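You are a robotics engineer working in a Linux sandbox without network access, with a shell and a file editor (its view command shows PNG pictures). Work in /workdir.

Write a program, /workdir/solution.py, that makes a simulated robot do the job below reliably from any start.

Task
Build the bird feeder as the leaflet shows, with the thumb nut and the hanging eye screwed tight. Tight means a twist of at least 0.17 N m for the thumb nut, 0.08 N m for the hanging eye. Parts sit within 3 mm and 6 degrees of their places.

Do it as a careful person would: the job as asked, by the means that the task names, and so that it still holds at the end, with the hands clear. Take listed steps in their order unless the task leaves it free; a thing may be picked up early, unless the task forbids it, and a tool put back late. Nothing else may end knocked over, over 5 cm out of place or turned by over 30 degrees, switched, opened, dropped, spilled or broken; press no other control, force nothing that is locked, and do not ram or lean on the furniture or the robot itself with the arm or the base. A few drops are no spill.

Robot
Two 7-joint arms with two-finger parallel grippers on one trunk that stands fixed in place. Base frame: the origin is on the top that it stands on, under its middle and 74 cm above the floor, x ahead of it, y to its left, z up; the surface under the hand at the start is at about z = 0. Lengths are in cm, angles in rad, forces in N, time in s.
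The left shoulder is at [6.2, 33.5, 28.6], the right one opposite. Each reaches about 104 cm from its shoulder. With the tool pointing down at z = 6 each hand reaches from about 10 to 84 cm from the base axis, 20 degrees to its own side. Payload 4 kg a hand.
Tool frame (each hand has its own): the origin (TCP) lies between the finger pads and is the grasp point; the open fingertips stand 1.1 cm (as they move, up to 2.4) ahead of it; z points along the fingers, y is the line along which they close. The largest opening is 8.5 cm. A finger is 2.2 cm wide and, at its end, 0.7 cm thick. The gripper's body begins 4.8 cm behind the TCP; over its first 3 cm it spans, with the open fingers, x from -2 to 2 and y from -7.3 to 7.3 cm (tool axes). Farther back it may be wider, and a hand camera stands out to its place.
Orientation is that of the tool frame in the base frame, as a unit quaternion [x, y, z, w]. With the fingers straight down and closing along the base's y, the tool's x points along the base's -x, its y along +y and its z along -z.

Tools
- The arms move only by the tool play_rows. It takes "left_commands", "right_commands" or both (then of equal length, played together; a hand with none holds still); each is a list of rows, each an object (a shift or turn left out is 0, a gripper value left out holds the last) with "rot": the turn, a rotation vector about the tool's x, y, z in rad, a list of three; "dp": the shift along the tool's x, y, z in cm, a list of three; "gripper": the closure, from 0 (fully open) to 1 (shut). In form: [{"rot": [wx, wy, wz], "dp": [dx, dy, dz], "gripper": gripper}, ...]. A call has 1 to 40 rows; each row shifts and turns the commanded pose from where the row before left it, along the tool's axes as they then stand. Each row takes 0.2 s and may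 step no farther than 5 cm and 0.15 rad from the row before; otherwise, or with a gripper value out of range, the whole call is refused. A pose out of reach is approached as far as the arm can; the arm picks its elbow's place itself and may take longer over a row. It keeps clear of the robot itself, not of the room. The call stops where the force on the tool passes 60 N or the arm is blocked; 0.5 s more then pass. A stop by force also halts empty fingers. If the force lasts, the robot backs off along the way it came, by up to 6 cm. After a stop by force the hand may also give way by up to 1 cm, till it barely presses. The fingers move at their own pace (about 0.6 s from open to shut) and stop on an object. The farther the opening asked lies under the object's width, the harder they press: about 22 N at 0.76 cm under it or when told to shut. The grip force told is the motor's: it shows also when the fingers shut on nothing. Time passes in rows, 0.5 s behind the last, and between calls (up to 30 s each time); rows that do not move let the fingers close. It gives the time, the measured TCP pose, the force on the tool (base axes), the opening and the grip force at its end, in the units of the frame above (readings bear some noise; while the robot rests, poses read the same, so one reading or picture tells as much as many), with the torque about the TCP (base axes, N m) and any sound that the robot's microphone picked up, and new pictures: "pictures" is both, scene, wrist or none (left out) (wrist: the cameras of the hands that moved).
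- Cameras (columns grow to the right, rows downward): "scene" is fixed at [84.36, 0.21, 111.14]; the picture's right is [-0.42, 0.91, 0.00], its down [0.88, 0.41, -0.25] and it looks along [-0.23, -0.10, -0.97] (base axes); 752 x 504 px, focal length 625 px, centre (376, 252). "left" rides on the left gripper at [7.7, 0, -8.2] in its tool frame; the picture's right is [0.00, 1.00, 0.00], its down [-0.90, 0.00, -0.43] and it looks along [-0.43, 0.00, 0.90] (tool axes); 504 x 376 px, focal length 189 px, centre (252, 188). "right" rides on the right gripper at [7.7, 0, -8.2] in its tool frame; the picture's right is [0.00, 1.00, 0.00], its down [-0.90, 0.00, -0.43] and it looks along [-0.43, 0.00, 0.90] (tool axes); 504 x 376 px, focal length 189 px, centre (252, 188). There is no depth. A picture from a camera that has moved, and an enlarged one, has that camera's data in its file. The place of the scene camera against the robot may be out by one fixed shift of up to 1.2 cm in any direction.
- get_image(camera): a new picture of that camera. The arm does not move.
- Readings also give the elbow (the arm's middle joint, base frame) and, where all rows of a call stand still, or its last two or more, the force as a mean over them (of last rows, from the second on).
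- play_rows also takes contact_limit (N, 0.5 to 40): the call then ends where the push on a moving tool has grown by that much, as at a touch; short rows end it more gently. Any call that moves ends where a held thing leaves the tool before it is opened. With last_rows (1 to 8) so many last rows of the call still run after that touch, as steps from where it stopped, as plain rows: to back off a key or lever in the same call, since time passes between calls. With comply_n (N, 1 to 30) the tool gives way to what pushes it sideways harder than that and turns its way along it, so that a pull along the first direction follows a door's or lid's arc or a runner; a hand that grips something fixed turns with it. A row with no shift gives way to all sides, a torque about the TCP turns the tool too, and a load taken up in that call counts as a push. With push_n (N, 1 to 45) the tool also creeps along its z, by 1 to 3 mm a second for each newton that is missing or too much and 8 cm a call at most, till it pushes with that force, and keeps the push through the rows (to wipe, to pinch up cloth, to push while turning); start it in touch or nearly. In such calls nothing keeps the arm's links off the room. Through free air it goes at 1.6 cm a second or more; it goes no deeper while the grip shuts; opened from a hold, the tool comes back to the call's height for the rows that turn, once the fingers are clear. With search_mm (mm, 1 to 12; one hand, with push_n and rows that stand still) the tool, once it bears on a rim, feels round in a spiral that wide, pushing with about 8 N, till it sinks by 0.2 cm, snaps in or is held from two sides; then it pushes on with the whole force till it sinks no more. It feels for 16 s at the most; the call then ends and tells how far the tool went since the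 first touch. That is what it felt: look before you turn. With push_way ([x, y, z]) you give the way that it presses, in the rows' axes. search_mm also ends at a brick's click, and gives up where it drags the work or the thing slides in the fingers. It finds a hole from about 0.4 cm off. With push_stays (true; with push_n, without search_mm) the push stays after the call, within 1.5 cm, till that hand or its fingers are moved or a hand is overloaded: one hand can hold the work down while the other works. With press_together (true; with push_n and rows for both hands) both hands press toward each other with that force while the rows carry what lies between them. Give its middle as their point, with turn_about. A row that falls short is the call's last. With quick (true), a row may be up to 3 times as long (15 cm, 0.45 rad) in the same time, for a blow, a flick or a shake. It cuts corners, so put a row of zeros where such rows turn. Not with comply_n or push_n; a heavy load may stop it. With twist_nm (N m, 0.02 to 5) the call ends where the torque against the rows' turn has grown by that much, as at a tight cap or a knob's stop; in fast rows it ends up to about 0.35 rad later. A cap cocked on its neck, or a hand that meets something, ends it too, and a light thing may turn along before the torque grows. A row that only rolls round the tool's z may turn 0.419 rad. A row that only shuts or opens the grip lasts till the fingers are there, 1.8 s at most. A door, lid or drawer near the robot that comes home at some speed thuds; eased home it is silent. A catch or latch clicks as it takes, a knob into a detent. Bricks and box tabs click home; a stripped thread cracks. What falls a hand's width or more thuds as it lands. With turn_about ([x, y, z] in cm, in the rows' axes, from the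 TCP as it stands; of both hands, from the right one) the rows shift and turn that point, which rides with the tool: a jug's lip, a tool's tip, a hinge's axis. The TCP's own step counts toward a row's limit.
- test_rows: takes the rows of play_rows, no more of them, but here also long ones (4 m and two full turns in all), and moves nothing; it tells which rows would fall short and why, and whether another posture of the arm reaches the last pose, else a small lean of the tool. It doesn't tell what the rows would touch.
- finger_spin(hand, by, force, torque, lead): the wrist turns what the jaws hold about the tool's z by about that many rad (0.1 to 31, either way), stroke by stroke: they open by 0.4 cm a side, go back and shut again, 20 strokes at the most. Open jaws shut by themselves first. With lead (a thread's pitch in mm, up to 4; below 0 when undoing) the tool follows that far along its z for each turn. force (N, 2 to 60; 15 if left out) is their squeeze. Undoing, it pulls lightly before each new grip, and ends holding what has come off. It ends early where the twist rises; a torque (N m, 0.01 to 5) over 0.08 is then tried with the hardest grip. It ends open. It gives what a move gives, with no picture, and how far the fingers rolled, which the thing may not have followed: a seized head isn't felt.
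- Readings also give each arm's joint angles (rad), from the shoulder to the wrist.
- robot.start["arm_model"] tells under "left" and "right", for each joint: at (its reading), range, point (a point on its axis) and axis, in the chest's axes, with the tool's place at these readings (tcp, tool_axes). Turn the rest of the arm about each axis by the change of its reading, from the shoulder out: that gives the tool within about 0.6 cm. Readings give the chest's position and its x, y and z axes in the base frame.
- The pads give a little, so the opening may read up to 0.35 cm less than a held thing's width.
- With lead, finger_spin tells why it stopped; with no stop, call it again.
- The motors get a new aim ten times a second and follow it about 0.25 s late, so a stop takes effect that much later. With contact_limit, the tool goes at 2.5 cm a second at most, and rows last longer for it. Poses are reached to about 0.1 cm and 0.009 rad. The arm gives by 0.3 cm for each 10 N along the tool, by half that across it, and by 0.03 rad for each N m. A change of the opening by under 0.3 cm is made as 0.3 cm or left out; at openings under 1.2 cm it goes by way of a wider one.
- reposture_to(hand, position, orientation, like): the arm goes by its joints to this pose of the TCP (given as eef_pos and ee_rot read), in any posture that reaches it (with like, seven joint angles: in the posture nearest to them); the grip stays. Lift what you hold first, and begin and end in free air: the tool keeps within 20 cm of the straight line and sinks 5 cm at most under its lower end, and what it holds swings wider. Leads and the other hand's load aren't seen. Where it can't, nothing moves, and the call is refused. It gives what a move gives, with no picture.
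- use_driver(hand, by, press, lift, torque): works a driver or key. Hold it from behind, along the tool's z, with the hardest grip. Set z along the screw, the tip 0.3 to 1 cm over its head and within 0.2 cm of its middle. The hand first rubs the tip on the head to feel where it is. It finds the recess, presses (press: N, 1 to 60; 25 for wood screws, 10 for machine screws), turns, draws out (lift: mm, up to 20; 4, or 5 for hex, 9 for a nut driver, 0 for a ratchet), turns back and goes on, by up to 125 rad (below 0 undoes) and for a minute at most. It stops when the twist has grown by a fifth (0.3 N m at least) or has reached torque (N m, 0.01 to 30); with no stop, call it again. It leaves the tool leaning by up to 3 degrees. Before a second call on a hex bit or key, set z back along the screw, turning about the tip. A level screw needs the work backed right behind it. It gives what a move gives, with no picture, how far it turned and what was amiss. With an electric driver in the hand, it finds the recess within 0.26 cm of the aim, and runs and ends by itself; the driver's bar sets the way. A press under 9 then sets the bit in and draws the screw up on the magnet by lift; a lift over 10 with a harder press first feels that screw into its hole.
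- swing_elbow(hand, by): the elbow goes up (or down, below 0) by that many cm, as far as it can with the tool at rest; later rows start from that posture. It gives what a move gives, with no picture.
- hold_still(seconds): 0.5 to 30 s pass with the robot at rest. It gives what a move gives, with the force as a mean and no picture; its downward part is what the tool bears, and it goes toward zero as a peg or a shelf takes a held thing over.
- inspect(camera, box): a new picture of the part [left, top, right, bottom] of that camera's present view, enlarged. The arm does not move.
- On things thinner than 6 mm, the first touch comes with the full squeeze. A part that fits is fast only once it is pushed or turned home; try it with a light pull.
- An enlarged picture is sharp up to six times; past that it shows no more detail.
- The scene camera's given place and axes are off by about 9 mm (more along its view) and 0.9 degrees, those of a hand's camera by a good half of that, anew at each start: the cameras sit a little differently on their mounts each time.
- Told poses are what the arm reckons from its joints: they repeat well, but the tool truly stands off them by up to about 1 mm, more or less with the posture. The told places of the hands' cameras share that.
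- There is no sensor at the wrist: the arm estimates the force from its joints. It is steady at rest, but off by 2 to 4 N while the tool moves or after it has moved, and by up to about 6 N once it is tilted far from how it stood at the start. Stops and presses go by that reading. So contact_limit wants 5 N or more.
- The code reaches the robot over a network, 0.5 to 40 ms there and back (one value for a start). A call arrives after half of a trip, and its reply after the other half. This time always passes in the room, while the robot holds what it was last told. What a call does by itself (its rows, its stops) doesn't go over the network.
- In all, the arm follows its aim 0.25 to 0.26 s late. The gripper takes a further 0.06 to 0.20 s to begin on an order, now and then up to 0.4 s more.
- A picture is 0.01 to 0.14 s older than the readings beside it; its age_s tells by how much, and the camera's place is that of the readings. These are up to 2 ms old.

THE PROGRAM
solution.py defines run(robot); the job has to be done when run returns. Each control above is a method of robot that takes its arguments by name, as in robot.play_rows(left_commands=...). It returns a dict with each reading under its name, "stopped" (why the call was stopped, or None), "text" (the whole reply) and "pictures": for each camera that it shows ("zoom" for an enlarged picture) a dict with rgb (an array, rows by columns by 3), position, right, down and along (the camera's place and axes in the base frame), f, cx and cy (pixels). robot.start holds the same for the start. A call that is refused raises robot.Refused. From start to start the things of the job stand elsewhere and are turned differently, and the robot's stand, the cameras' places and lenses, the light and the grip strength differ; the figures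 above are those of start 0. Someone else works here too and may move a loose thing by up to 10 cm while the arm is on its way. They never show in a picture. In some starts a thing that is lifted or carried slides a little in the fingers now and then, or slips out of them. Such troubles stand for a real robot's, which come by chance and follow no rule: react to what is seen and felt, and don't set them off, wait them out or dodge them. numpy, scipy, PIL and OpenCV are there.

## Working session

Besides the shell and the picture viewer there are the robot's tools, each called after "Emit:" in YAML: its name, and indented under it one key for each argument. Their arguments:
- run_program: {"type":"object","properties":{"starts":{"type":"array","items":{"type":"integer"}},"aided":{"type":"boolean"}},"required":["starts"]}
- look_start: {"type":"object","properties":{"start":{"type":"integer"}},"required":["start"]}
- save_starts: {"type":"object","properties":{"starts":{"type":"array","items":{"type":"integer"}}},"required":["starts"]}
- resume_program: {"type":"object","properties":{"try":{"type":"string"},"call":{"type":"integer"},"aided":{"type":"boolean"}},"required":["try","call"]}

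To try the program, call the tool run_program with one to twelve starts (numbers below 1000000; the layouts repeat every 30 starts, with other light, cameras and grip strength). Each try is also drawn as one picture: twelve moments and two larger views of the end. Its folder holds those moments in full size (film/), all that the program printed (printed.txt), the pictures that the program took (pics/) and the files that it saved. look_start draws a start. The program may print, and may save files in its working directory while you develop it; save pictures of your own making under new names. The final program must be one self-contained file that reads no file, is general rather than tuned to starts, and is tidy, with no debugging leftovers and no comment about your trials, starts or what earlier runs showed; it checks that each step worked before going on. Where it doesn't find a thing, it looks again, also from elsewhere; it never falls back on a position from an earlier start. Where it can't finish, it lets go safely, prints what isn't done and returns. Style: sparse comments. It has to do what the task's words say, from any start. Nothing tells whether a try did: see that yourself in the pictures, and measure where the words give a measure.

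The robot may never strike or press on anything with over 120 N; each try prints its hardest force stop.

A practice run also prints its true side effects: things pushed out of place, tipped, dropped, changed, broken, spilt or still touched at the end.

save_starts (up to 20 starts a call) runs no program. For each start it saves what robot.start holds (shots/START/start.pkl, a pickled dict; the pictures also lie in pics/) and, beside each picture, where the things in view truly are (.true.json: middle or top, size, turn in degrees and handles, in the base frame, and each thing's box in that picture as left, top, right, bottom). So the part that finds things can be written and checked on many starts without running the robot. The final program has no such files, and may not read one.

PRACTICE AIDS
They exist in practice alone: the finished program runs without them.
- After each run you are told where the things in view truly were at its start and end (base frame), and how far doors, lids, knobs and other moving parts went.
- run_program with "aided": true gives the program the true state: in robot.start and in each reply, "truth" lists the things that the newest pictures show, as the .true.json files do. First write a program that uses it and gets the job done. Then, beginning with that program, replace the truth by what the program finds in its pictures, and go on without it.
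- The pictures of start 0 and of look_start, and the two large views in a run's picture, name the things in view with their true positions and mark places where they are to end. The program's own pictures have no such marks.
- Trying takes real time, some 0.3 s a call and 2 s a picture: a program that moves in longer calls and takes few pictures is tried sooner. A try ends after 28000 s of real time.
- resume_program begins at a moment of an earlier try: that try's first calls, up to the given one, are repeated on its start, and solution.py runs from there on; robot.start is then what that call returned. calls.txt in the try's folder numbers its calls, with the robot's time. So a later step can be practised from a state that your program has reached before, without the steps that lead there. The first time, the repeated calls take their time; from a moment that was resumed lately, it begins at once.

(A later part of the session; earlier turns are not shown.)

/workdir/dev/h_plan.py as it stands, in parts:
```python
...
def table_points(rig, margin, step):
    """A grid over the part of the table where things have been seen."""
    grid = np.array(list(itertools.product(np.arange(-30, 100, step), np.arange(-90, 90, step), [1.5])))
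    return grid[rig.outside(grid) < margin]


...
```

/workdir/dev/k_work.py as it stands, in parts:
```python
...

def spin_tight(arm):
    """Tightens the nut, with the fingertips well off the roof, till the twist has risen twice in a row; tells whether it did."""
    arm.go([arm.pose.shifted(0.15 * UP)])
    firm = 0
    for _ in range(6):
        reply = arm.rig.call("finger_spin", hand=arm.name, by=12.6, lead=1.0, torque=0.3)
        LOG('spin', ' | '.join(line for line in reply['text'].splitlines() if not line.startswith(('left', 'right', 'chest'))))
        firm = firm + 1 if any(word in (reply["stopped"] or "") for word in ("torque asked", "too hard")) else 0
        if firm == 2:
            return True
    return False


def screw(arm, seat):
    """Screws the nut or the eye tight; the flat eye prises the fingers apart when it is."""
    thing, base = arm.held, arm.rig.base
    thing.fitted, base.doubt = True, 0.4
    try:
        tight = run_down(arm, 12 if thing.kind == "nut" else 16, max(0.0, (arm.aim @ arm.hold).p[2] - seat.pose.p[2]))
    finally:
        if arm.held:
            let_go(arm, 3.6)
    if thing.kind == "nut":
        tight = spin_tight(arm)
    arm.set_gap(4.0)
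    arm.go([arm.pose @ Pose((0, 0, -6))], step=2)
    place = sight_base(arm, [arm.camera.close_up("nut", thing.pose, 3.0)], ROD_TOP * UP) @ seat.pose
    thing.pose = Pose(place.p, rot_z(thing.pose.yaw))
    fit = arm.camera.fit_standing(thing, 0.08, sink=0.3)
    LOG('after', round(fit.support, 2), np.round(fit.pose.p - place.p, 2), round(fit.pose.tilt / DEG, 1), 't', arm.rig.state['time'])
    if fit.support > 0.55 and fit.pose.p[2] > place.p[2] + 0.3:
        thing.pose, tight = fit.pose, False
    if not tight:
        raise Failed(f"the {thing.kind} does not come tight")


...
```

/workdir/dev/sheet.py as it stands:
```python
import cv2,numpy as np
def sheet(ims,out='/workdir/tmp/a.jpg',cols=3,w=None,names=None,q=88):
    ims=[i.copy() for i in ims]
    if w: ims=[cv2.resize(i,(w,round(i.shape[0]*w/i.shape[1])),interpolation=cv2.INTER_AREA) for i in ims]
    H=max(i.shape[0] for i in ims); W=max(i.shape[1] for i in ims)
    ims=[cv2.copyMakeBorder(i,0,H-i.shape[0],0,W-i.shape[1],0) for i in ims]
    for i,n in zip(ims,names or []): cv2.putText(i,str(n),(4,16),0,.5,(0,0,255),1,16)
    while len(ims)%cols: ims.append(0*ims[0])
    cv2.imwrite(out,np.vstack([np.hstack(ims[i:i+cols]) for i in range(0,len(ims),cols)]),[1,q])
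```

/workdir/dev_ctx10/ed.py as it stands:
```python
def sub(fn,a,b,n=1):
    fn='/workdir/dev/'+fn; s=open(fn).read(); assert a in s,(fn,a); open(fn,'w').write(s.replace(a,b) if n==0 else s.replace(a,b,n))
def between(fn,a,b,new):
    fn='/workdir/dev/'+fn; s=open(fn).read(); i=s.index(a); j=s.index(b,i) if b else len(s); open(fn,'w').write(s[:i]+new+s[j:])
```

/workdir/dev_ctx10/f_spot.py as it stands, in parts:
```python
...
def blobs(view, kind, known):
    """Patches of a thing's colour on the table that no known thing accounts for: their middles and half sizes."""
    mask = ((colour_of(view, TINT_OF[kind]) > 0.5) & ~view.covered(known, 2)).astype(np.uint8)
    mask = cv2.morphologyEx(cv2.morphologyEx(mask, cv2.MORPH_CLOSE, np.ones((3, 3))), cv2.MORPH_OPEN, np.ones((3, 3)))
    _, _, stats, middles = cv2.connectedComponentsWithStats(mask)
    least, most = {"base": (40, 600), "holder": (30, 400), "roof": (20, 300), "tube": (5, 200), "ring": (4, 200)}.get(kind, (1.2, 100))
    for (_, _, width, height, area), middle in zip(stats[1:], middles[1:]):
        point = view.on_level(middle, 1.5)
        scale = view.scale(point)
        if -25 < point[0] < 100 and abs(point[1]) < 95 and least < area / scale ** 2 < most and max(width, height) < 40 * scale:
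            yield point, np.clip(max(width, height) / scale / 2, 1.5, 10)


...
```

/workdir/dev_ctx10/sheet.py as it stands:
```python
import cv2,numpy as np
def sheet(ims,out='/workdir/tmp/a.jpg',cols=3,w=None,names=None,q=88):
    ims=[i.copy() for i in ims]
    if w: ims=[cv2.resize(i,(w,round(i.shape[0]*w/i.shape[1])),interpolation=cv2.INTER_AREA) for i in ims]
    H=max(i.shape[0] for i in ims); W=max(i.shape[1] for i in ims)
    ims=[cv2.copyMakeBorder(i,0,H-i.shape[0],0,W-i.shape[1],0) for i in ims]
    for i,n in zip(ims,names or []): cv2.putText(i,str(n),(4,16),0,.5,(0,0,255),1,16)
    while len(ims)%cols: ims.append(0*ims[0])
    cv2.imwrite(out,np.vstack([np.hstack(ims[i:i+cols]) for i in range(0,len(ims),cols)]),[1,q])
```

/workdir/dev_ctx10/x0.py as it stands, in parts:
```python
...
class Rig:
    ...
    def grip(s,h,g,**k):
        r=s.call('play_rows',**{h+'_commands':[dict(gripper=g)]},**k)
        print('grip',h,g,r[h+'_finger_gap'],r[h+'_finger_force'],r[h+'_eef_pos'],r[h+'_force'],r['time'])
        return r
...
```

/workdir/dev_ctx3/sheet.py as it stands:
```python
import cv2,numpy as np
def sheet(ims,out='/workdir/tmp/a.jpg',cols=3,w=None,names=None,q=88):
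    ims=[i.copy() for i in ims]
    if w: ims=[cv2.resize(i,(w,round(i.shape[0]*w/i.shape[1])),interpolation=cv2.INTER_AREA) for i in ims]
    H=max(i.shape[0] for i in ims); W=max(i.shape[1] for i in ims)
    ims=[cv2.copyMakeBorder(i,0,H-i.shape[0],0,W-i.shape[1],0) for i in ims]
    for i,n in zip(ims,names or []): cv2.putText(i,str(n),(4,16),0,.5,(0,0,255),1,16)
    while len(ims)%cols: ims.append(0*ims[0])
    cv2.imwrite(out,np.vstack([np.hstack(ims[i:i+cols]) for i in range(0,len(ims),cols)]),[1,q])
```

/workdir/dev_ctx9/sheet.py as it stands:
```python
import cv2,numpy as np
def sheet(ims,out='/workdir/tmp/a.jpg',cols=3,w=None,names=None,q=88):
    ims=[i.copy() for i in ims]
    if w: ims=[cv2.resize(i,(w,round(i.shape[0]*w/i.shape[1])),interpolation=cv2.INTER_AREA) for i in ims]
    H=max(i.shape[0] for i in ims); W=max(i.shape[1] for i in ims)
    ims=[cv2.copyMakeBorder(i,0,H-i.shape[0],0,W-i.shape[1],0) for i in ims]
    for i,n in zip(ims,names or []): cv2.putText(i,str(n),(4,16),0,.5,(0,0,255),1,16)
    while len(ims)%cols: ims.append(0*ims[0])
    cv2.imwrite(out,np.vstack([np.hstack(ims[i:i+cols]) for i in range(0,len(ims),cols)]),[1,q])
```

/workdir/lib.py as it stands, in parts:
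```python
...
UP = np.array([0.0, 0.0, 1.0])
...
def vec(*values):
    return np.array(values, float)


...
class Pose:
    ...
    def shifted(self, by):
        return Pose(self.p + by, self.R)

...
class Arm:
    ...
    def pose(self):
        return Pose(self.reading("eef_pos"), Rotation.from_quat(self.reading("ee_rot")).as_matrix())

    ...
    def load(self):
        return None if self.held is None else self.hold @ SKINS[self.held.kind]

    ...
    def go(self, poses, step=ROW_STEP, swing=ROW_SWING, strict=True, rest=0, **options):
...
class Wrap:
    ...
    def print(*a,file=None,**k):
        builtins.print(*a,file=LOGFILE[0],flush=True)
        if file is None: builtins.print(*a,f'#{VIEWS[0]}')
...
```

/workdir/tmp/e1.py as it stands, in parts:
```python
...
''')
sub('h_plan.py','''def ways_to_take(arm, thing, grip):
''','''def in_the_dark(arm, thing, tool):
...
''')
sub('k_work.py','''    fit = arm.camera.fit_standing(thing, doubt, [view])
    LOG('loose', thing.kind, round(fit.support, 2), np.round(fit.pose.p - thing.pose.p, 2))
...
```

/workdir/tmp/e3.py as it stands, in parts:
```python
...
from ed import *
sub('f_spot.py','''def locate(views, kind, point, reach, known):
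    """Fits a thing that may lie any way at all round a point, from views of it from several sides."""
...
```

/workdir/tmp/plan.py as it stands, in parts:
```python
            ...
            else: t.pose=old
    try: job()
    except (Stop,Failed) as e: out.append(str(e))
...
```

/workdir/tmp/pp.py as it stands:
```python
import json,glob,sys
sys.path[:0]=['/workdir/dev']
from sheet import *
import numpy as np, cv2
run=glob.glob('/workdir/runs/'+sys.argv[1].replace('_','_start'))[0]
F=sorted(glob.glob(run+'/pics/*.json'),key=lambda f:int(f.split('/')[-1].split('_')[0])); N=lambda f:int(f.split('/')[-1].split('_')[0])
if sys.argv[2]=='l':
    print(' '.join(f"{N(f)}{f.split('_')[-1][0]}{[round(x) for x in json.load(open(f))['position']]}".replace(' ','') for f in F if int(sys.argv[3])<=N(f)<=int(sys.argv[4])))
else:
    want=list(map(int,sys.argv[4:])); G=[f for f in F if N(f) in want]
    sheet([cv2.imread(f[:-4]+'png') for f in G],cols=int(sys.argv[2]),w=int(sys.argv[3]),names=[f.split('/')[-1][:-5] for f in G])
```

```bash
cd /workdir && cat > tmp/nz.py <<'E'
import glob,json,sys,numpy as np
for run in sorted(sum((glob.glob(f'/workdir/runs/{a}*') for a in sys.argv[1:]),[])):
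    C=[l.split() for l in open(run+'/calls.txt')]; S=[k for k,c in enumerate(C) if c[3]=='finger_spin']
    if not S: continue
    F=sorted(glob.glob(run+'/pics/*.json'),key=lambda f:int(f.split('/')[-1].split('_')[0])); F=[f for f in F if not f.split('/')[-1].startswith('000')]
    n=sum(c[3] in('inspect','get_image') for c in C[:S[0]])
    def tcp(f):
        d=json.load(open(f)); y=np.array(d['right']); a=np.array(d['along']); dn=np.array(d['down']); s,c=np.sin(.444),np.cos(.444)
        z=c*a-s*dn; x=np.cross(y,z); return np.array(d['position'])-7.7*x+8.2*z,z
    (a,_),(b,z)=tcp(F[n-1]),tcp(F[n]); b=b+6*z
    print(run[-12:].replace('start',''),f"{a[2]:.2f} {b[2]:.2f}",(b-a)[:2].round(2),[round(float(C[k][1])-float(C[k-1][1])) for k in S],end=' | ')
E
python3 tmp/nz.py 043 044 045 048 049; echo; cat tmp/drag.py; python3 tmp/pp.py 048_537 l 375 400
```

```text
043_500 23.51 22.70 [ 0.21 -0.3 ] [12, 11] | 043_501 23.53 22.87 [-0.22 -0.37] [12, 11] | 043_502 24.21 22.81 [-0.08  0.04] [58, 58, 64, 11] | 043_503 23.71 22.81 [-0.51 -0.05] [12, 12] | 043_504 23.43 22.67 [-0.3  -0.06] [12, 15] | 043_505 23.62 22.79 [-0.26  0.04] [12, 11] | 043_506 23.68 22.62 [-0.19 -0.09] [12, 20] | 043_507 23.40 22.50 [-0.45  0.05] [50, 11] | 043_508 23.50 22.81 [-0.25 -0.32] [14, 11] | 044_510 23.67 22.65 [-0.09 -0.29] [12, 11] | 044_511 23.52 22.68 [-0.32 -0.15] [12, 11] | 044_512 23.36 22.72 [-0.21 -0.35] [48, 58, 71, 11] | 044_513 23.39 22.56 [0.04 0.46] [13, 13] | 044_514 23.61 22.84 [0.09 0.08] [14, 11] | 044_515 23.68 22.48 [-0.09  0.08] [23, 11] | 044_516 24.82 23.01 [-1.08 -0.36] [57, 58, 27, 25] | 044_517 23.42 22.60 [-0.43 -0.13] [49, 55, 11] | 044_518 23.79 22.58 [-0.26 -0.1 ] [11, 11] | 044_519 23.59 22.40 [0.04 0.37] [48, 57, 38, 11] | 045_520 23.47 22.64 [-0.22 -0.4 ] [55,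 11] | 045_521 23.46 22.88 [-0.38 -0.34] [12, 11] | 045_522 23.51 22.51 [-0.4  -0.07] [58, 61, 12, 11] | 045_523 23.49 22.69 [-0.27 -0.19] [48, 58, 32, 11] | 045_524 23.47 22.96 [-0.35  0.04] [12, 12] | 045_525 23.82 22.94 [ 0.01 -0.26] [49, 60, 67, 11] | 045_526 23.53 22.74 [-0.14 -0.34] [14, 46] | 045_527 23.75 22.91 [-0.11 -0.41] [15, 11] | 045_528 23.62 22.82 [0.19 0.16] [12, 11] | 045_529 23.51 22.73 [-0.1  -0.25] [11, 11] | 048_530 23.62 22.75 [ 0.1  -0.16] [12, 12] | 048_531 23.57 22.74 [-0.17 -0.28] [12, 11] | 048_532 23.42 22.78 [-0.36 -0.29] [49, 11] | 048_533 23.55 22.67 [-0.46 -0.18] [11, 11] | 048_534 23.44 22.71 [-0.38  0.23] [15, 12] | 048_536 23.69 22.60 [0.12 0.2 ] [49, 58, 38, 11] | 048_537 23.56 22.31 [-0.35 -0.01] [58, 16, 11] | 048_538 23.62 22.36 [-0.52 -0.11] [48, 60, 44, 67] | 048_539 23.65 22.76 [-0.01 -0.  ] [21, 11] | 049_537 23.38 22.40 [-0.44  0.1 ] [48, 54, 11] | 
import sys,glob,pickle,re
for d in sorted(sum((glob.glob(f'/workdir/runs/{r}_*') for r in sys.argv[1:]),[])):
    last={}; out=None; before=None
    for f in sorted(glob.glob(d+'/v_*.pkl'))[150:]:
        v=pickle.load(open(f,'rb'))
        if v['by'][0]=='screw' or v['by'][1]=='screw': before=before or dict(last)
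        for t in v['truth'] or []:
            last[t['name'].split()[-1]+(str(round(t['centre'][2])) if t['name'] in('port ring','seed tube') else '')]=t['yaw']
        if before:
            w=lambda a:(a+180)%360-180
            b=w(last['base']-before['base'])
            log=open(d+'/log.txt').read()
            print(d[-12:],'base',b,{k:w(last[k]-before[k]-b) for k in('roof','nut') if k in before},'z',round(v['tool'][0][2]-6,2),re.findall(r'rolled: ([\d.]+)',log)); break
375z[36,-5,35] 377z[36,-5,31] 378z[36,-5,31] 387z[36,-5,14] 391z[33,-3,19] 392s[84,5,102] 396r[20,10,14] 397s[84,5,102] 398z[20,10,14]
```

```bash
cd /workdir && python3 - <<'E'
import sys; sys.path.insert(0,'/workdir/dev')
from ed import *
sub('k_work.py','def spin_tight(arm):','def spin_tight(arm, seat):')
sub('k_work.py','''    arm.go([arm.pose.shifted(0.15 * UP)])
    firm = 0
    for _ in range(6):
''','''    height, firm = (seat.pose @ arm.grip.tool).p[2] + 0.3, 0
    for _ in range(6):
        arm.aim = arm.pose
        arm.go([Pose(vec(*arm.pose.p[:2], height), arm.pose.R)])
''')
sub('k_work.py','tight = spin_tight(arm)','tight = spin_tight(arm, seat)')
sub('f_spot.py','if -25 < point[0] < 100','if -60 < point[0] < 100')
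sub('h_plan.py','np.arange(-30, 100, step)','np.arange(-66, 100, step)')
E
sed -n '/^def spin_tight/,/^def screw(/p' dev/k_work.py; bash dev/mk.sh dev/x1.py dev/x2.py dev/t_all.py
sed 's/^    try: job()/    for t in rig.of_kind("nut"): t.pose=Pose(vec(*eval(os.environ["AT"]),0)); rig.ground.append(t.centre[:2])\n    try: job()/' tmp/plan.py > tmp/plan3.py; export OMP_NUM_THREADS=1; AT="(-28.8,14.1)" python3 tmp/plan3.py 25 & AT="(-35,-10)" python3 tmp/plan3.py 29; wait; python3 tmp/pp.py 048_538 l 470 700; python3 tmp/pp.py 043_508 l 560 720
```

```text
def spin_tight(arm, seat):
    """Tightens the nut, with the fingertips well off the roof, till the twist has risen twice in a row; tells whether it did."""
    height, firm = (seat.pose @ arm.grip.tool).p[2] + 0.3, 0
    for _ in range(6):
        arm.aim = arm.pose
        arm.go([Pose(vec(*arm.pose.p[:2], height), arm.pose.R)])
        reply = arm.rig.call("finger_spin", hand=arm.name, by=12.6, lead=1.0, torque=0.3)
        LOG('spin', ' | '.join(line for line in reply['text'].splitlines() if not line.startswith(('left', 'right', 'chest'))))
        firm = firm + 1 if any(word in (reply["stopped"] or "") for word in ("torque asked", "too hard")) else 0
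        if firm == 2:
            return True
    return False


def screw(arm, seat):
25 pe:l> pe:l> pe:l> pe:r> co:r*> ri:r> tu:r> ri:r> tu:r*> ro:l> nu:l*>* ey:l_*l^l>* sim 412 cpu 19
29 pe:l> pe:l> pe:l> pe:l^r*>[no free way to the place perch [17. 26. 13.]] pe:l^r*>* co:r*>* ri:r> tu:r*>* ri:l*>* tu:l> ro:l> nu:l*^*l>* ey:l*^*l> sim 856 cpu 90
474z[44,-9,43] 475z[44,-9,43] 478z[37,-11,37] 482z[37,-11,33] 485z[37,-11,27] 489z[35,-11,33] 490s[60,14,107] 494r[36,15,18] 495s[60,14,107] 496z[36,15,18] 499z[36,15,11] 501z[36,15,11] 503z[36,15,18] 506z[39,-8,41] 507z[39,-8,41] 509z[39,-8,36] 510z[39,-8,36] 514z[39,-8,32] 540z[53,-11,37] 541z[53,-11,37] 542s[60,14,107] 546r[71,-20,20] 547s[60,14,107] 548z[71,-20,20] 551z[71,-20,13] 553z[71,-20,13] 555z[71,-20,20] 558r[31,8,20] 559s[60,14,107] 560z[31,8,20] 566r[31,8,20] 567s[60,14,107] 571r[40,6,11] 572s[60,14,107] 573z[40,6,11] 576z[40,7,4] 578z[40,7,4] 580z[40,6,11] 589r[20,10,20] 590s[60,14,107] 591z[20,10,20] 597r[20,10,20] 598s[60,14,107] 607r[28,17,19] 608s[60,14,107] 609z[28,17,19] 612z[28,17,12] 614z[28,17,12] 616z[28,17,19] 619z[49,-1,42] 620z[49,-1,42] 622z[48,-1,37] 623z[49,-1,37] 627z[49,-1,35] 631z[49,-1,34] 696z[49,-1,40] 697z[49,-1,40]
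602z[53,-5,37] 603z[53,-5,37] 604s[72,-3,107] 608r[71,-20,20] 609s[72,-3,107] 610z[71,-20,20] 613z[71,-20,13] 615z[71,-20,13] 617z[71,-20,20] 626r[28,5,20] 627s[72,-3,107] 628z[28,5,20] 634r[28,5,20] 635s[72,-3,107] 639r[32,-4,11] 640s[72,-3,107] 641z[32,-4,11] 644z[32,-4,4] 646z[32,-4,4] 648z[32,-4,11] 656r[25,11,20] 657s[72,-3,107] 658z[25,11,20] 664r[25,11,20] 665s[72,-3,107] 669z[20,19,19] 672z[19,19,12] 674z[19,19,12] 676z[20,19,19] 679z[48,-1,42] 680z[48,-1,42] 682z[49,-1,37] 683z[49,-1,37] 687z[48,-1,34]
```

```bash
cd /workdir && cat dev/final.sh && bash dev/final.sh && python3 -c "import solution" ; grep -c LOG solution.py; wc -l solution.py; diff tmp/final_048.py solution.py
```

```text
#!/bin/bash
cd /workdir; cat dev/[a-r]_*.py | grep -v "^ *LOG(" | sed -e :a -e '/^\n*$/{$d;N;ba' -e '}' > ${1:-solution.py}
0
2647 solution.py
1396c1396
<         if -25 < point[0] < 100 and abs(point[1]) < 95 and least < area / scale ** 2 < most and max(width, height) < 40 * scale:
---
>         if -60 < point[0] < 100 and abs(point[1]) < 95 and least < area / scale ** 2 < most and max(width, height) < 40 * scale:
1950c1950
<     grid = np.array(list(itertools.product(np.arange(-30, 100, step), np.arange(-90, 90, step), [1.5])))
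---
>     grid = np.array(list(itertools.product(np.arange(-66, 100, step), np.arange(-90, 90, step), [1.5])))
2438c2438
< def spin_tight(arm):
---
> def spin_tight(arm, seat):
2440,2441c2440
<     arm.go([arm.pose.shifted(0.15 * UP)])
<     firm = 0
---
>     height, firm = (seat.pose @ arm.grip.tool).p[2] + 0.3, 0
2442a2442,2443
>         arm.aim = arm.pose
>         arm.go([Pose(vec(*arm.pose.p[:2], height), arm.pose.R)])
2460c2461
<         tight = spin_tight(arm)
---
>         tight = spin_tight(arm, seat)
```

Emit:
run_program:
  starts: [540,541,542,543,544,545,546,547,548,549]

```text
start 540: the program ran to its end; ended at 1023 s after 700 calls; force stops 0; side effects: none; picture: runs/050_start540/film.png
truly, at the start (base frame, cm): feeder base middle [47.5, -17.2, 11.3], turned -43.0 degrees; perch middle [85.2, -30.1, 2.3], turned -78.0 degrees; perch middle [68.1, 5.2, 2.3], turned -7.0 degrees; perch middle [67.9, -30.4, 2.3], turned 50.0 degrees; perch middle [73.5, -0.9, 2.3], turned 155.0 degrees; seed cone middle [35.8, 0.7, 1.4], turned 155.0 degrees; port ring middle [66.7, -5.0, 1.6], turned -46.0 degrees; seed tube middle [33.3, 25.3, 2.8], turned 78.0 degrees; port ring middle [14.7, 11.9, 1.6], turned -95.0 degrees; seed tube middle [54.8, 14.9, 2.8], turned 122.0 degrees; feeder roof middle [80.5, -39.8, 2.3], turned -142.0 degrees; thumb nut middle [47.5, 9.7, 0.8], turned -28.0 degrees; hanging eye middle [57.3, -36.9, 0.8], turned -123.0 degrees; leaflet middle [38.5, -49.9, 13.3], turned 129.0 degrees; perch holder middle [64.3, -20.5, 1.1], turned 135.0 degrees
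truly, at the end (base frame, cm): feeder base middle [47.5, -17.1, 11.3], turned -47.0 degrees; perch middle [41.3, -17.0, 3.1], turned 88.0 degrees; perch middle [47.7, -10.9, 3.1], turned -2.0 degrees; perch middle [53.7, -17.3, 3.1], turned -92.0 degrees; perch middle [47.3, -23.3, 3.1], turned 177.0 degrees; seed cone middle [47.5, -17.1, 2.9], turned 94.0 degrees; port ring middle [47.4, -17.1, 2.4], turned -43.0 degrees; seed tube middle [47.4, -17.1, 6.0], turned 136.0 degrees; port ring middle [47.5, -17.1, 9.7], turned 44.0 degrees; seed tube middle [47.5, -17.1, 13.3], turned 123.0 degrees; feeder roof middle [47.6, -17.1, 17.7], turned -159.0 degrees; thumb nut middle [47.5, -17.1, 20.7], turned -35.0 degrees; hanging eye middle [47.5, -17.1, 23.8], turned -122.0 degrees; leaflet middle [38.5, -49.9, 13.3], turned 129.0 degrees
Setback: the perch slipped out of the fingers.
Setback: the perch slipped out of the fingers.
Setback: the eye slipped out of the fingers.
The feeder is built.

start 541: the program ran to its end; ended at 990 s after 665 calls; force stops 0; side effects: none; picture: runs/050_start541/film.png
truly, at the start (base frame, cm): feeder base middle [49.7, -10.1, 11.3], turned 140.0 degrees; perch middle [63.1, 0.8, 2.3], turned -61.0 degrees; perch middle [82.4, -33.8, 2.3], turned -155.0 degrees; perch middle [65.8, -20.3, 3.5], turned -144.0 degrees; perch middle [78.4, -12.9, 2.3], turned 132.0 degrees; seed cone middle [21.1, 0.9, 1.4], turned 28.0 degrees; port ring middle [33.1, 12.1, 1.6], turned -143.0 degrees; seed tube middle [43.7, -28.3, 2.8], turned 136.0 degrees; port ring middle [29.9, 23.3, 1.6], turned -75.0 degrees; seed tube middle [41.6, 6.1, 2.8], turned 128.0 degrees; feeder roof middle [64.9, -42.6, 2.3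], turned -79.0 degrees; thumb nut middle [40.0, -2.0, 0.8], turned 122.0 degrees; hanging eye middle [73.9, -5.5, 0.8], turned 173.0 degrees; perch holder middle [62.1, -20.8, 1.1], turned 119.0 degrees; leaflet middle [37.8, -47.8, 13.3], turned 126.0 degrees
truly, at the end (base frame, cm): feeder base middle [49.7, -10.1, 11.3], turned 139.0 degrees; perch middle [49.3, -3.9, 3.1], turned -176.0 degrees; perch middle [50.1, -16.3, 3.1], turned 4.0 degrees; perch middle [43.5, -10.5, 3.1], turned -86.0 degrees; perch middle [55.9, -9.6, 3.1], turned -85.0 degrees; port ring middle [49.7, -10.1, 9.7], turned -40.0 degrees; seed tube middle [49.7, -10.1, 13.3], turned 110.0 degrees; port ring middle [49.7, -10.0, 2.4], turned 139.0 degrees; seed tube middle [49.7, -10.1, 6.0], turned 117.0 degrees; feeder roof middle [49.7, -10.1, 17.7], turned -75.0 degrees; thumb nut middle [49.7, -10.1, 20.7], turned 89.0 degrees; hanging eye middle [49.7, -10.1, 23.8], turned -26.0 degrees; leaflet middle [37.8, -47.8, 13.3], turned 126.0 degrees
The feeder is built.

start 542: the program ran to its end; ended at 973 s after 714 calls; force stops 0; side effects: none; picture: runs/050_start542/film.png
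truly, at the start (base frame, cm): feeder base middle [52.8, 0.0, 11.3], turned -67.0 degrees; perch middle [41.6, -16.1, 2.3], turned 158.0 degrees; perch middle [52.5, -23.4, 2.3], turned 119.0 degrees; perch middle [45.5, -22.7, 2.3], turned -43.0 degrees; perch middle [80.4, -31.7, 2.3], turned 26.0 degrees; seed cone middle [27.1, -1.0, 1.4], turned 58.0 degrees; port ring middle [45.3, 13.9, 1.6], turned -49.0 degrees; seed tube middle [37.7, 21.0, 2.8], turned -168.0 degrees; port ring middle [23.2, 20.2, 1.6], turned 113.0 degrees; seed tube middle [28.3, 8.3, 2.8], turned 144.0 degrees; feeder roof middle [90.0, -24.9, 2.3], turned -143.0 degrees; thumb nut middle [48.0, 20.3, 0.8], turned 46.0 degrees; hanging eye middle [71.2, -4.2, 0.8], turned 45.0 degrees; leaflet middle [39.4, -47.3, 13.3], turned 116.0 degrees; perch holder middle [64.3, -20.5, 1.1], turned 135.0 degrees
truly, at the end (base frame, cm): feeder base middle [52.9, 0.0, 11.3], turned -68.0 degrees; perch middle [58.6, -2.4, 3.1], turned 67.0 degrees; perch middle [55.2, 5.8, 3.1], turned -22.0 degrees; perch middle [47.1, 2.4, 3.1], turned 68.0 degrees; seed cone middle [52.9, 0.0, 2.9], turned 110.0 degrees; port ring middle [52.9, 0.1, 2.4], turned -67.0 degrees; seed tube middle [52.9, 0.1, 6.0], turned 154.0 degrees; port ring middle [52.9, 0.1, 9.7], turned -68.0 degrees; seed tube middle [52.9, 0.0, 13.3], turned 154.0 degrees; feeder roof middle [52.9, 0.0, 17.7], turned -135.0 degrees; thumb nut middle [52.9, 0.0, 20.7], turned 33.0 degrees; hanging eye middle [52.9, 0.0, 23.8], turned 82.0 degrees; leaflet middle [39.4, -47.3, 13.3], turned 116.0 degrees
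Setback: the ring does not sit right in the fingers.
The feeder is built.

start 543: the program ran to its end; ended at 962 s after 676 calls; force stops 0; side effects: none; picture: runs/050_start543/film.png
truly, at the start (base frame, cm): feeder base middle [47.3, -4.4, 11.3], turned -56.0 degrees; perch middle [67.9, -10.3, 2.3], turned -130.0 degrees; perch middle [73.2, -40.8, 2.3], turned -137.0 degrees; perch middle [66.6, -29.7, 2.3], turned 136.0 degrees; perch middle [56.3, -25.9, 2.3], turned -73.0 degrees; seed cone middle [59.3, 8.1, 1.4], turned 108.0 degrees; port ring middle [44.9, 22.6, 1.6], turned 94.0 degrees; seed tube middle [22.1, -11.4, 2.8], turned -65.0 degrees; port ring middle [41.3, -23.6, 1.6], turned 92.0 degrees; seed tube middle [23.2, -0.3, 2.8], turned -78.0 degrees; feeder roof middle [84.4, -28.3, 2.3], turned 34.0 degrees; thumb nut middle [44.4, 11.1, 0.8], turned -175.0 degrees; hanging eye middle [57.4, -13.6, 0.8], turned 165.0 degrees; leaflet middle [57.2, -50.0, 13.3], turned 134.0 degrees; perch holder middle [65.2, -20.2, 1.1], turned 136.0 degrees
truly, at the end (base frame, cm): feeder base middle [47.3, -4.4, 11.3], turned -56.0 degrees; perch middle [48.5, 1.8, 3.1], turned 169.0 degrees; perch middle [41.2, -3.1, 3.1], turned -101.0 degrees; perch middle [46.0, -10.5, 3.1], turned 168.0 degrees; perch middle [53.4, -5.5, 3.1], turned -102.0 degrees; seed cone middle [47.2, -4.3, 2.9], turned 130.0 degrees; port ring middle [47.2, -4.3, 9.7], turned 34.0 degrees; seed tube middle [47.2, -4.3, 6.0], turned 29.0 degrees; port ring middle [47.2, -4.3, 2.4], turned -146.0 degrees; feeder roof middle [47.3, -4.3, 17.7], turned 37.0 degrees; thumb nut middle [47.3, -4.4, 20.7], turned -172.0 degrees; hanging eye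 middle [47.3, -4.4, 23.8], turned 79.0 degrees
Setback: the roof is not where it was.
The feeder is built.

start 544: the program ran to its end; ended at 1100 s after 774 calls; force stops 0; side effects: none; picture: runs/050_start544/film.png
truly, at the start (base frame, cm): feeder base middle [47.0, 20.5, 11.3], turned 0.0 degrees; perch middle [60.5, 8.8, 2.3], turned 15.0 degrees; perch middle [70.8, -5.2, 2.3], turned -151.0 degrees; perch middle [69.2, 0.4, 2.3], turned -132.0 degrees; perch middle [69.9, 10.9, 2.3], turned -33.0 degrees; seed cone middle [49.5, 33.9, 1.4], turned 41.0 degrees; port ring middle [64.3, 30.3, 1.6], turned 156.0 degrees; seed tube middle [25.8, 46.0, 2.8], turned 110.0 degrees; port ring middle [64.9, 43.8, 1.6], turned -40.0 degrees; seed tube middle [26.3, 32.6, 2.8], turned 143.0 degrees; feeder roof middle [55.1, -17.9, 2.3], turned 13.0 degrees; thumb nut middle [65.0, 21.7, 0.8], turned 154.0 degrees; hanging eye middle [69.5, -13.5, 0.8], turned 90.0 degrees; leaflet middle [21.6, -0.2, 13.3], turned 97.0 degrees; perch holder middle [51.0, 0.0, 1.1], turned 90.0 degrees
truly, at the end (base frame, cm): feeder base middle [47.0, 20.5, 11.3], turned -3.0 degrees; perch middle [42.8, 25.0, 3.1], turned 42.0 degrees; perch middle [51.6, 24.7, 3.1], turned 132.0 degrees; perch middle [51.2, 15.9, 3.1], turned 42.0 degrees; port ring middle [47.0, 20.4, 9.7], turned 177.0 degrees; port ring middle [47.0, 20.5, 2.4], turned -92.0 degrees; seed tube middle [47.0, 20.4, 6.0], turned -159.0 degrees; feeder roof middle [46.9, 20.5, 17.7], turned 10.0 degrees; thumb nut middle [47.0, 20.5, 20.7], turned -125.0 degrees; hanging eye middle [47.0, 20.5, 23.8], turned -137.0 degrees
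Setback: the nut slipped out of the fingers.
Setback: the eye slipped out of the fingers.
The feeder is built.

start 545: the program ran to its end; ended at 1084 s after 746 calls; force stops 0; side effects: none; picture: runs/050_start545/film.png
truly, at the start (base frame, cm): feeder base middle [47.1, -8.9, 11.3], turned -162.0 degrees; perch middle [63.6, -2.6, 2.3], turned -101.0 degrees; perch middle [75.7, -13.3, 2.3], turned 130.0 degrees; perch middle [59.2, 9.4, 2.3], turned 160.0 degrees; perch middle [86.8, -15.8, 2.3], turned -162.0 degrees; seed cone middle [18.7, -11.3, 1.4], turned 142.0 degrees; port ring middle [36.4, 5.0, 1.6], turned 70.0 degrees; seed tube middle [52.7, 17.1, 2.8], turned 117.0 degrees; port ring middle [35.7, 21.4, 1.6], turned -146.0 degrees; seed tube middle [19.1, 11.1, 2.8], turned 99.0 degrees; feeder roof middle [66.0, -39.3, 2.3], turned 158.0 degrees; thumb nut middle [28.3, -12.8, 0.8], turned -165.0 degrees; hanging eye middle [81.5, -36.0, 0.8], turned 130.0 degrees; leaflet middle [42.6, -50.1, 13.3], turned 137.0 degrees; perch holder middle [64.3, -20.5, 1.1], turned 135.0 degrees
truly, at the end (base frame, cm): feeder base middle [47.1, -9.0, 11.3], turned -163.0 degrees; perch middle [41.5, -6.1, 3.1], turned -118.0 degrees; perch middle [52.6, -11.9, 3.1], turned -119.0 degrees; perch middle [44.2, -14.5, 3.1], turned 152.0 degrees; perch middle [49.9, -3.5, 3.1], turned 152.0 degrees; seed cone middle [47.1, -9.0, 2.9], turned -140.0 degrees; port ring middle [47.2, -9.0, 9.7], turned 17.0 degrees; seed tube middle [47.2, -9.0, 6.0], turned 121.0 degrees; port ring middle [47.1, -9.0, 2.4], turned -73.0 degrees; feeder roof middle [47.1, -9.0, 17.7], turned 160.0 degrees; thumb nut middle [47.1, -9.0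, 20.7], turned 27.0 degrees; hanging eye middle [47.1, -9.0, 23.8], turned 77.0 degrees; leaflet middle [42.6, -50.1, 13.3], turned 137.0 degrees
Setback: the tube slipped out of the fingers.
Setback: the nut slipped out of the fingers.
The feeder is built.

start 546: the program ran to its end; ended at 1134 s after 726 calls; force stops 0; side effects: none; picture: runs/050_start546/film.png
truly, at the start (base frame, cm): feeder base middle [50.9, -9.8, 11.3], turned -118.0 degrees; perch middle [62.6, -2.3, 2.3], turned -74.0 degrees; perch middle [77.1, -21.4, 2.3], turned 108.0 degrees; perch middle [66.4, -15.3, 2.3], turned -76.0 degrees; perch middle [61.0, -24.4, 3.5], turned -147.0 degrees; seed cone middle [71.4, -5.5, 1.4], turned -115.0 degrees; port ring middle [56.8, 7.6, 1.6], turned 78.0 degrees; seed tube middle [30.1, 22.3, 2.8], turned -86.0 degrees; port ring middle [38.8, 10.8, 1.6], turned 99.0 degrees; seed tube middle [20.0, 3.2, 2.8], turned 168.0 degrees; feeder roof middle [72.5, -32.6, 2.3], turned -3.0 degrees; thumb nut middle [46.0, 19.3, 0.8], turned -20.0 degrees; hanging eye middle [84.6, -18.7, 0.8], turned -97.0 degrees; perch holder middle [60.6, -24.5, 1.1], turned 142.0 degrees; leaflet middle [37.6, -49.8, 13.3], turned 150.0 degrees
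truly, at the end (base frame, cm): feeder base middle [51.0, -9.8, 11.3], turned -130.0 degrees; perch middle [44.9, -10.3, 3.1], turned -85.0 degrees; perch middle [51.5, -16.0, 3.1], turned -175.0 degrees; perch middle [50.5, -3.6, 3.1], turned -175.0 degrees; perch middle [57.2, -9.3, 3.1], turned 95.0 degrees; seed cone middle [51.0, -9.8, 2.9], turned -111.0 degrees; port ring middle [51.1, -9.9, 2.4], turned 50.0 degrees; seed tube middle [51.0, -9.9, 6.0], turned -138.0 degrees; port ring middle [51.1, -9.9, 9.7], turned 49.0 degrees; feeder roof middle [51.1, -9.8, 17.7], turned -16.0 degrees; thumb nut middle [51.0, -9.8, 20.7], turned -52.0 degrees; hanging eye middle [51.0, -9.8, 23.8], turned 76.0 degrees; leaflet middle [37.6, -49.8, 13.3], turned 150.0 degrees
Setback: the perch is not where it was.
The feeder is built.

start 547: the program ran to its end; ended at 978 s after 655 calls; force stops 0; side effects: none; picture: runs/050_start547/film.png
truly, at the start (base frame, cm): feeder base middle [45.0, -9.9, 11.3], turned 59.0 degrees; perch middle [70.4, -29.6, 2.3], turned 70.0 degrees; perch middle [63.6, -0.2, 2.3], turned -57.0 degrees; perch middle [62.9, -28.6, 0.5], turned 18.0 degrees; perch middle [79.7, -25.0, 2.3], turned 148.0 degrees; seed cone middle [62.1, -6.5, 1.4], turned 165.0 degrees; port ring middle [55.7, 5.7, 1.6], turned 127.0 degrees; seed tube middle [23.0, 3.4, 2.8], turned 166.0 degrees; port ring middle [42.1, 16.5, 1.6], turned 41.0 degrees; seed tube middle [33.5, 25.4, 2.8], turned 10.0 degrees; feeder roof middle [62.8, -37.9, 2.3], turned -26.0 degrees; thumb nut middle [28.0, -4.8, 0.8], turned -105.0 degrees; hanging eye middle [75.6, -12.3, 0.8], turned -163.0 degrees; perch holder middle [54.6, -25.5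, 1.1], turned 118.0 degrees; leaflet middle [43.8, -50.3, 13.3], turned 145.0 degrees
truly, at the end (base frame, cm): feeder base middle [44.9, -9.8, 11.3], turned 55.0 degrees; perch middle [43.8, -3.7, 3.1], turned 11.0 degrees; perch middle [38.8, -10.9, 3.1], turned -80.0 degrees; perch middle [50.9, -8.7, 3.1], turned -82.0 degrees; perch middle [46.0, -16.0, 3.1], turned -170.0 degrees; seed cone middle [44.8, -9.8, 2.9], turned -175.0 degrees; port ring middle [44.9, -9.9, 2.4], turned -125.0 degrees; seed tube middle [44.9, -9.8, 13.3], turned 146.0 degrees; port ring middle [45.0, -9.8, 9.7], turned -120.0 degrees; seed tube middle [45.0, -9.9, 6.0], turned -5.0 degrees; feeder roof middle [44.8, -9.9, 17.7], turned -29.0 degrees; thumb nut middle [44.9, -9.8, 20.7], turned -140.0 degrees; hanging eye middle [44.9, -9.8, 23.8], turned 145.0 degrees; leaflet middle [43.8, -50.3, 13.3], turned 145.0 degrees
The feeder is built.

start 548: the program ran to its end; ended at 1010 s after 653 calls; force stops 0; side effects: none; picture: runs/050_start548/film.png
truly, at the start (base frame, cm): feeder base middle [56.0, -9.4, 11.3], turned 172.0 degrees; perch middle [41.2, -1.4, 2.3], turned 94.0 degrees; perch middle [67.4, -9.1, 2.3], turned -95.0 degrees; perch middle [37.1, -2.7, 2.3], turned -108.0 degrees; perch middle [42.2, -25.2, 2.3], turned 157.0 degrees; seed cone middle [58.8, -23.5, 1.4], turned -11.0 degrees; port ring middle [50.0, -23.9, 1.6], turned -19.0 degrees; seed tube middle [72.9, -0.2, 2.8], turned 139.0 degrees; port ring middle [92.8, -22.1, 1.6], turned 162.0 degrees; seed tube middle [69.9, -30.5, 2.8], turned 164.0 degrees; feeder roof middle [23.3, -9.9, 2.3], turned -112.0 degrees; thumb nut middle [66.6, -22.8, 0.8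], turned 114.0 degrees; hanging eye middle [35.2, -31.4, 0.8], turned -47.0 degrees; leaflet middle [40.6, 15.7, 13.3], turned -8.0 degrees; perch holder middle [35.0, -16.0, 1.1], turned 0.0 degrees
truly, at the end (base frame, cm): feeder base middle [56.0, -9.4, 11.3], turned 172.0 degrees; perch middle [60.9, -5.7, 3.1], turned 127.0 degrees; perch middle [51.0, -13.1, 3.1], turned 127.0 degrees; perch middle [52.2, -4.4, 3.1], turned 38.0 degrees; perch middle [59.7, -14.3, 3.1], turned 38.0 degrees; seed cone middle [55.9, -9.4, 2.9], turned -21.0 degrees; port ring middle [55.9, -9.4, 9.7], turned -8.0 degrees; seed tube middle [55.9, -9.4, 6.0], turned 147.0 degrees; port ring middle [55.9, -9.3, 2.4], turned 82.0 degrees; seed tube middle [55.9, -9.4, 13.3], turned -173.0 degrees; feeder roof middle [55.9, -9.4, 17.7], turned 15.0 degrees; thumb nut middle [56.0, -9.4, 20.7], turned 87.0 degrees; hanging eye middle [56.0, -9.4, 23.8], turned 158.0 degrees
The feeder is built.

start 549: the program ran to its end; ended at 989 s after 633 calls; force stops 0; side effects: none; picture: runs/050_start549/film.png
truly, at the start (base frame, cm): feeder base middle [32.1, 7.2, 11.3], turned 137.0 degrees; perch middle [50.0, -17.6, 2.3], turned 21.0 degrees; perch middle [62.4, 8.5, 2.3], turned -50.0 degrees; perch middle [45.8, 11.7, 2.3], turned -58.0 degrees; perch middle [41.8, -6.2, 2.3], turned -84.0 degrees; seed cone middle [16.5, 32.7, 1.4], turned 65.0 degrees; port ring middle [34.3, 28.3, 1.6], turned -101.0 degrees; seed tube middle [26.7, 39.5, 2.8], turned -38.0 degrees; port ring middle [26.0, 23.8, 1.6], turned -137.0 degrees; seed tube middle [16.7, 13.0, 2.8], turned -151.0 degrees; feeder roof middle [62.2, -26.0, 2.3], turned 28.0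 degrees; thumb nut middle [8.5, 23.7, 0.8], turned -94.0 degrees; hanging eye middle [61.7, -7.1, 0.8], turned -46.0 degrees; leaflet middle [26.8, -26.3, 13.3], turned 133.0 degrees; perch holder middle [50.2, -6.4, 1.1], turned 135.0 degrees
truly, at the end (base frame, cm): feeder base middle [32.0, 7.2, 11.3], turned 137.0 degrees; perch middle [38.3, 7.4, 3.1], turned -88.0 degrees; perch middle [32.2, 1.0, 3.1], turned 2.0 degrees; perch middle [31.9, 13.5, 3.1], turned 2.0 degrees; seed cone middle [32.0, 7.2, 2.9], turned 68.0 degrees; port ring middle [32.1, 7.2, 2.4], turned -42.0 degrees; seed tube middle [32.1, 7.1, 6.0], turned -5.0 degrees; port ring middle [32.1, 7.2, 9.7], turned -133.0 degrees; seed tube middle [32.1, 7.2, 13.3], turned 152.0 degrees; feeder roof middle [32.0, 7.3, 17.7], turned 25.0 degrees; thumb nut middle [32.0, 7.2, 20.7], turned -73.0 degrees; hanging eye middle [32.0, 7.2, 23.8], turned 152.0 degrees
The feeder is built.
```

```bash
cd /workdir && cp solution.py tmp/final_050.py && cat tmp/nz.py && python3 tmp/nz.py 050; ls runs/050_start542 runs/050_start542/film; cat tmp/pp.py
```

```text
import glob,json,sys,numpy as np
for run in sorted(sum((glob.glob(f'/workdir/runs/{a}*') for a in sys.argv[1:]),[])):
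    C=[l.split() for l in open(run+'/calls.txt')]; S=[k for k,c in enumerate(C) if c[3]=='finger_spin']
    if not S: continue
    F=sorted(glob.glob(run+'/pics/*.json'),key=lambda f:int(f.split('/')[-1].split('_')[0])); F=[f for f in F if not f.split('/')[-1].startswith('000')]
    n=sum(c[3] in('inspect','get_image') for c in C[:S[0]])
    def tcp(f):
        d=json.load(open(f)); y=np.array(d['right']); a=np.array(d['along']); dn=np.array(d['down']); s,c=np.sin(.444),np.cos(.444)
        z=c*a-s*dn; x=np.cross(y,z); return np.array(d['position'])-7.7*x+8.2*z,z
    (a,_),(b,z)=tcp(F[n-1]),tcp(F[n]); b=b+6*z
    print(run[-12:].replace('start',''),f"{a[2]:.2f} {b[2]:.2f}",(b-a)[:2].round(2),[round(float(C[k][1])-float(C[k-1][1])) for k in S],end=' | ')
050_540 23.45 22.87 [-0.22  0.1 ] [20, 11] | 050_541 23.24 22.94 [-0.39 -0.12] [12, 11] | 050_542 23.47 22.97 [-0.51 -0.13] [12, 11] | 050_543 23.59 22.90 [0.24 0.05] [22, 28] | 050_544 23.38 23.02 [-0.21 -0.28] [11, 11] | 050_545 24.12 22.95 [-0.11  0.14] [34, 27] | 050_546 23.26 22.72 [-0.37  0.2 ] [20, 11] | 050_547 23.39 22.98 [-0.32 -0.12] [58, 51, 46, 11] | 050_548 23.15 22.98 [-0.38 -0.07] [49, 59, 67, 11] | 050_549 23.37 22.91 [0.21 0.38] [49, 57, 58, 11] | runs/050_start542:
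calls.txt
film
film.png
pics
printed.txt
solution.py

runs/050_start542/film:
00_0s.png
01_66s.png
02_162s.png
03_264s.png
04_350s.png
05_451s.png
06_512s.png
07_658s.png
08_771s.png
09_796s.png
10_836s.png
11_973s.png
import json,glob,sys
sys.path[:0]=['/workdir/dev']
from sheet import *
import numpy as np, cv2
run=glob.glob('/workdir/runs/'+sys.argv[1].replace('_','_start'))[0]
F=sorted(glob.glob(run+'/pics/*.json'),key=lambda f:int(f.split('/')[-1].split('_')[0])); N=lambda f:int(f.split('/')[-1].split('_')[0])
if sys.argv[2]=='l':
    print(' '.join(f"{N(f)}{f.split('_')[-1][0]}{[round(x) for x in json.load(open(f))['position']]}".replace(' ','') for f in F if int(sys.argv[3])<=N(f)<=int(sys.argv[4])))
else:
    want=list(map(int,sys.argv[4:])); G=[f for f in F if N(f) in want]
    sheet([cv2.imread(f[:-4]+'png') for f in G],cols=int(sys.argv[2]),w=int(sys.argv[3]),names=[f.split('/')[-1][:-5] for f in G])
```

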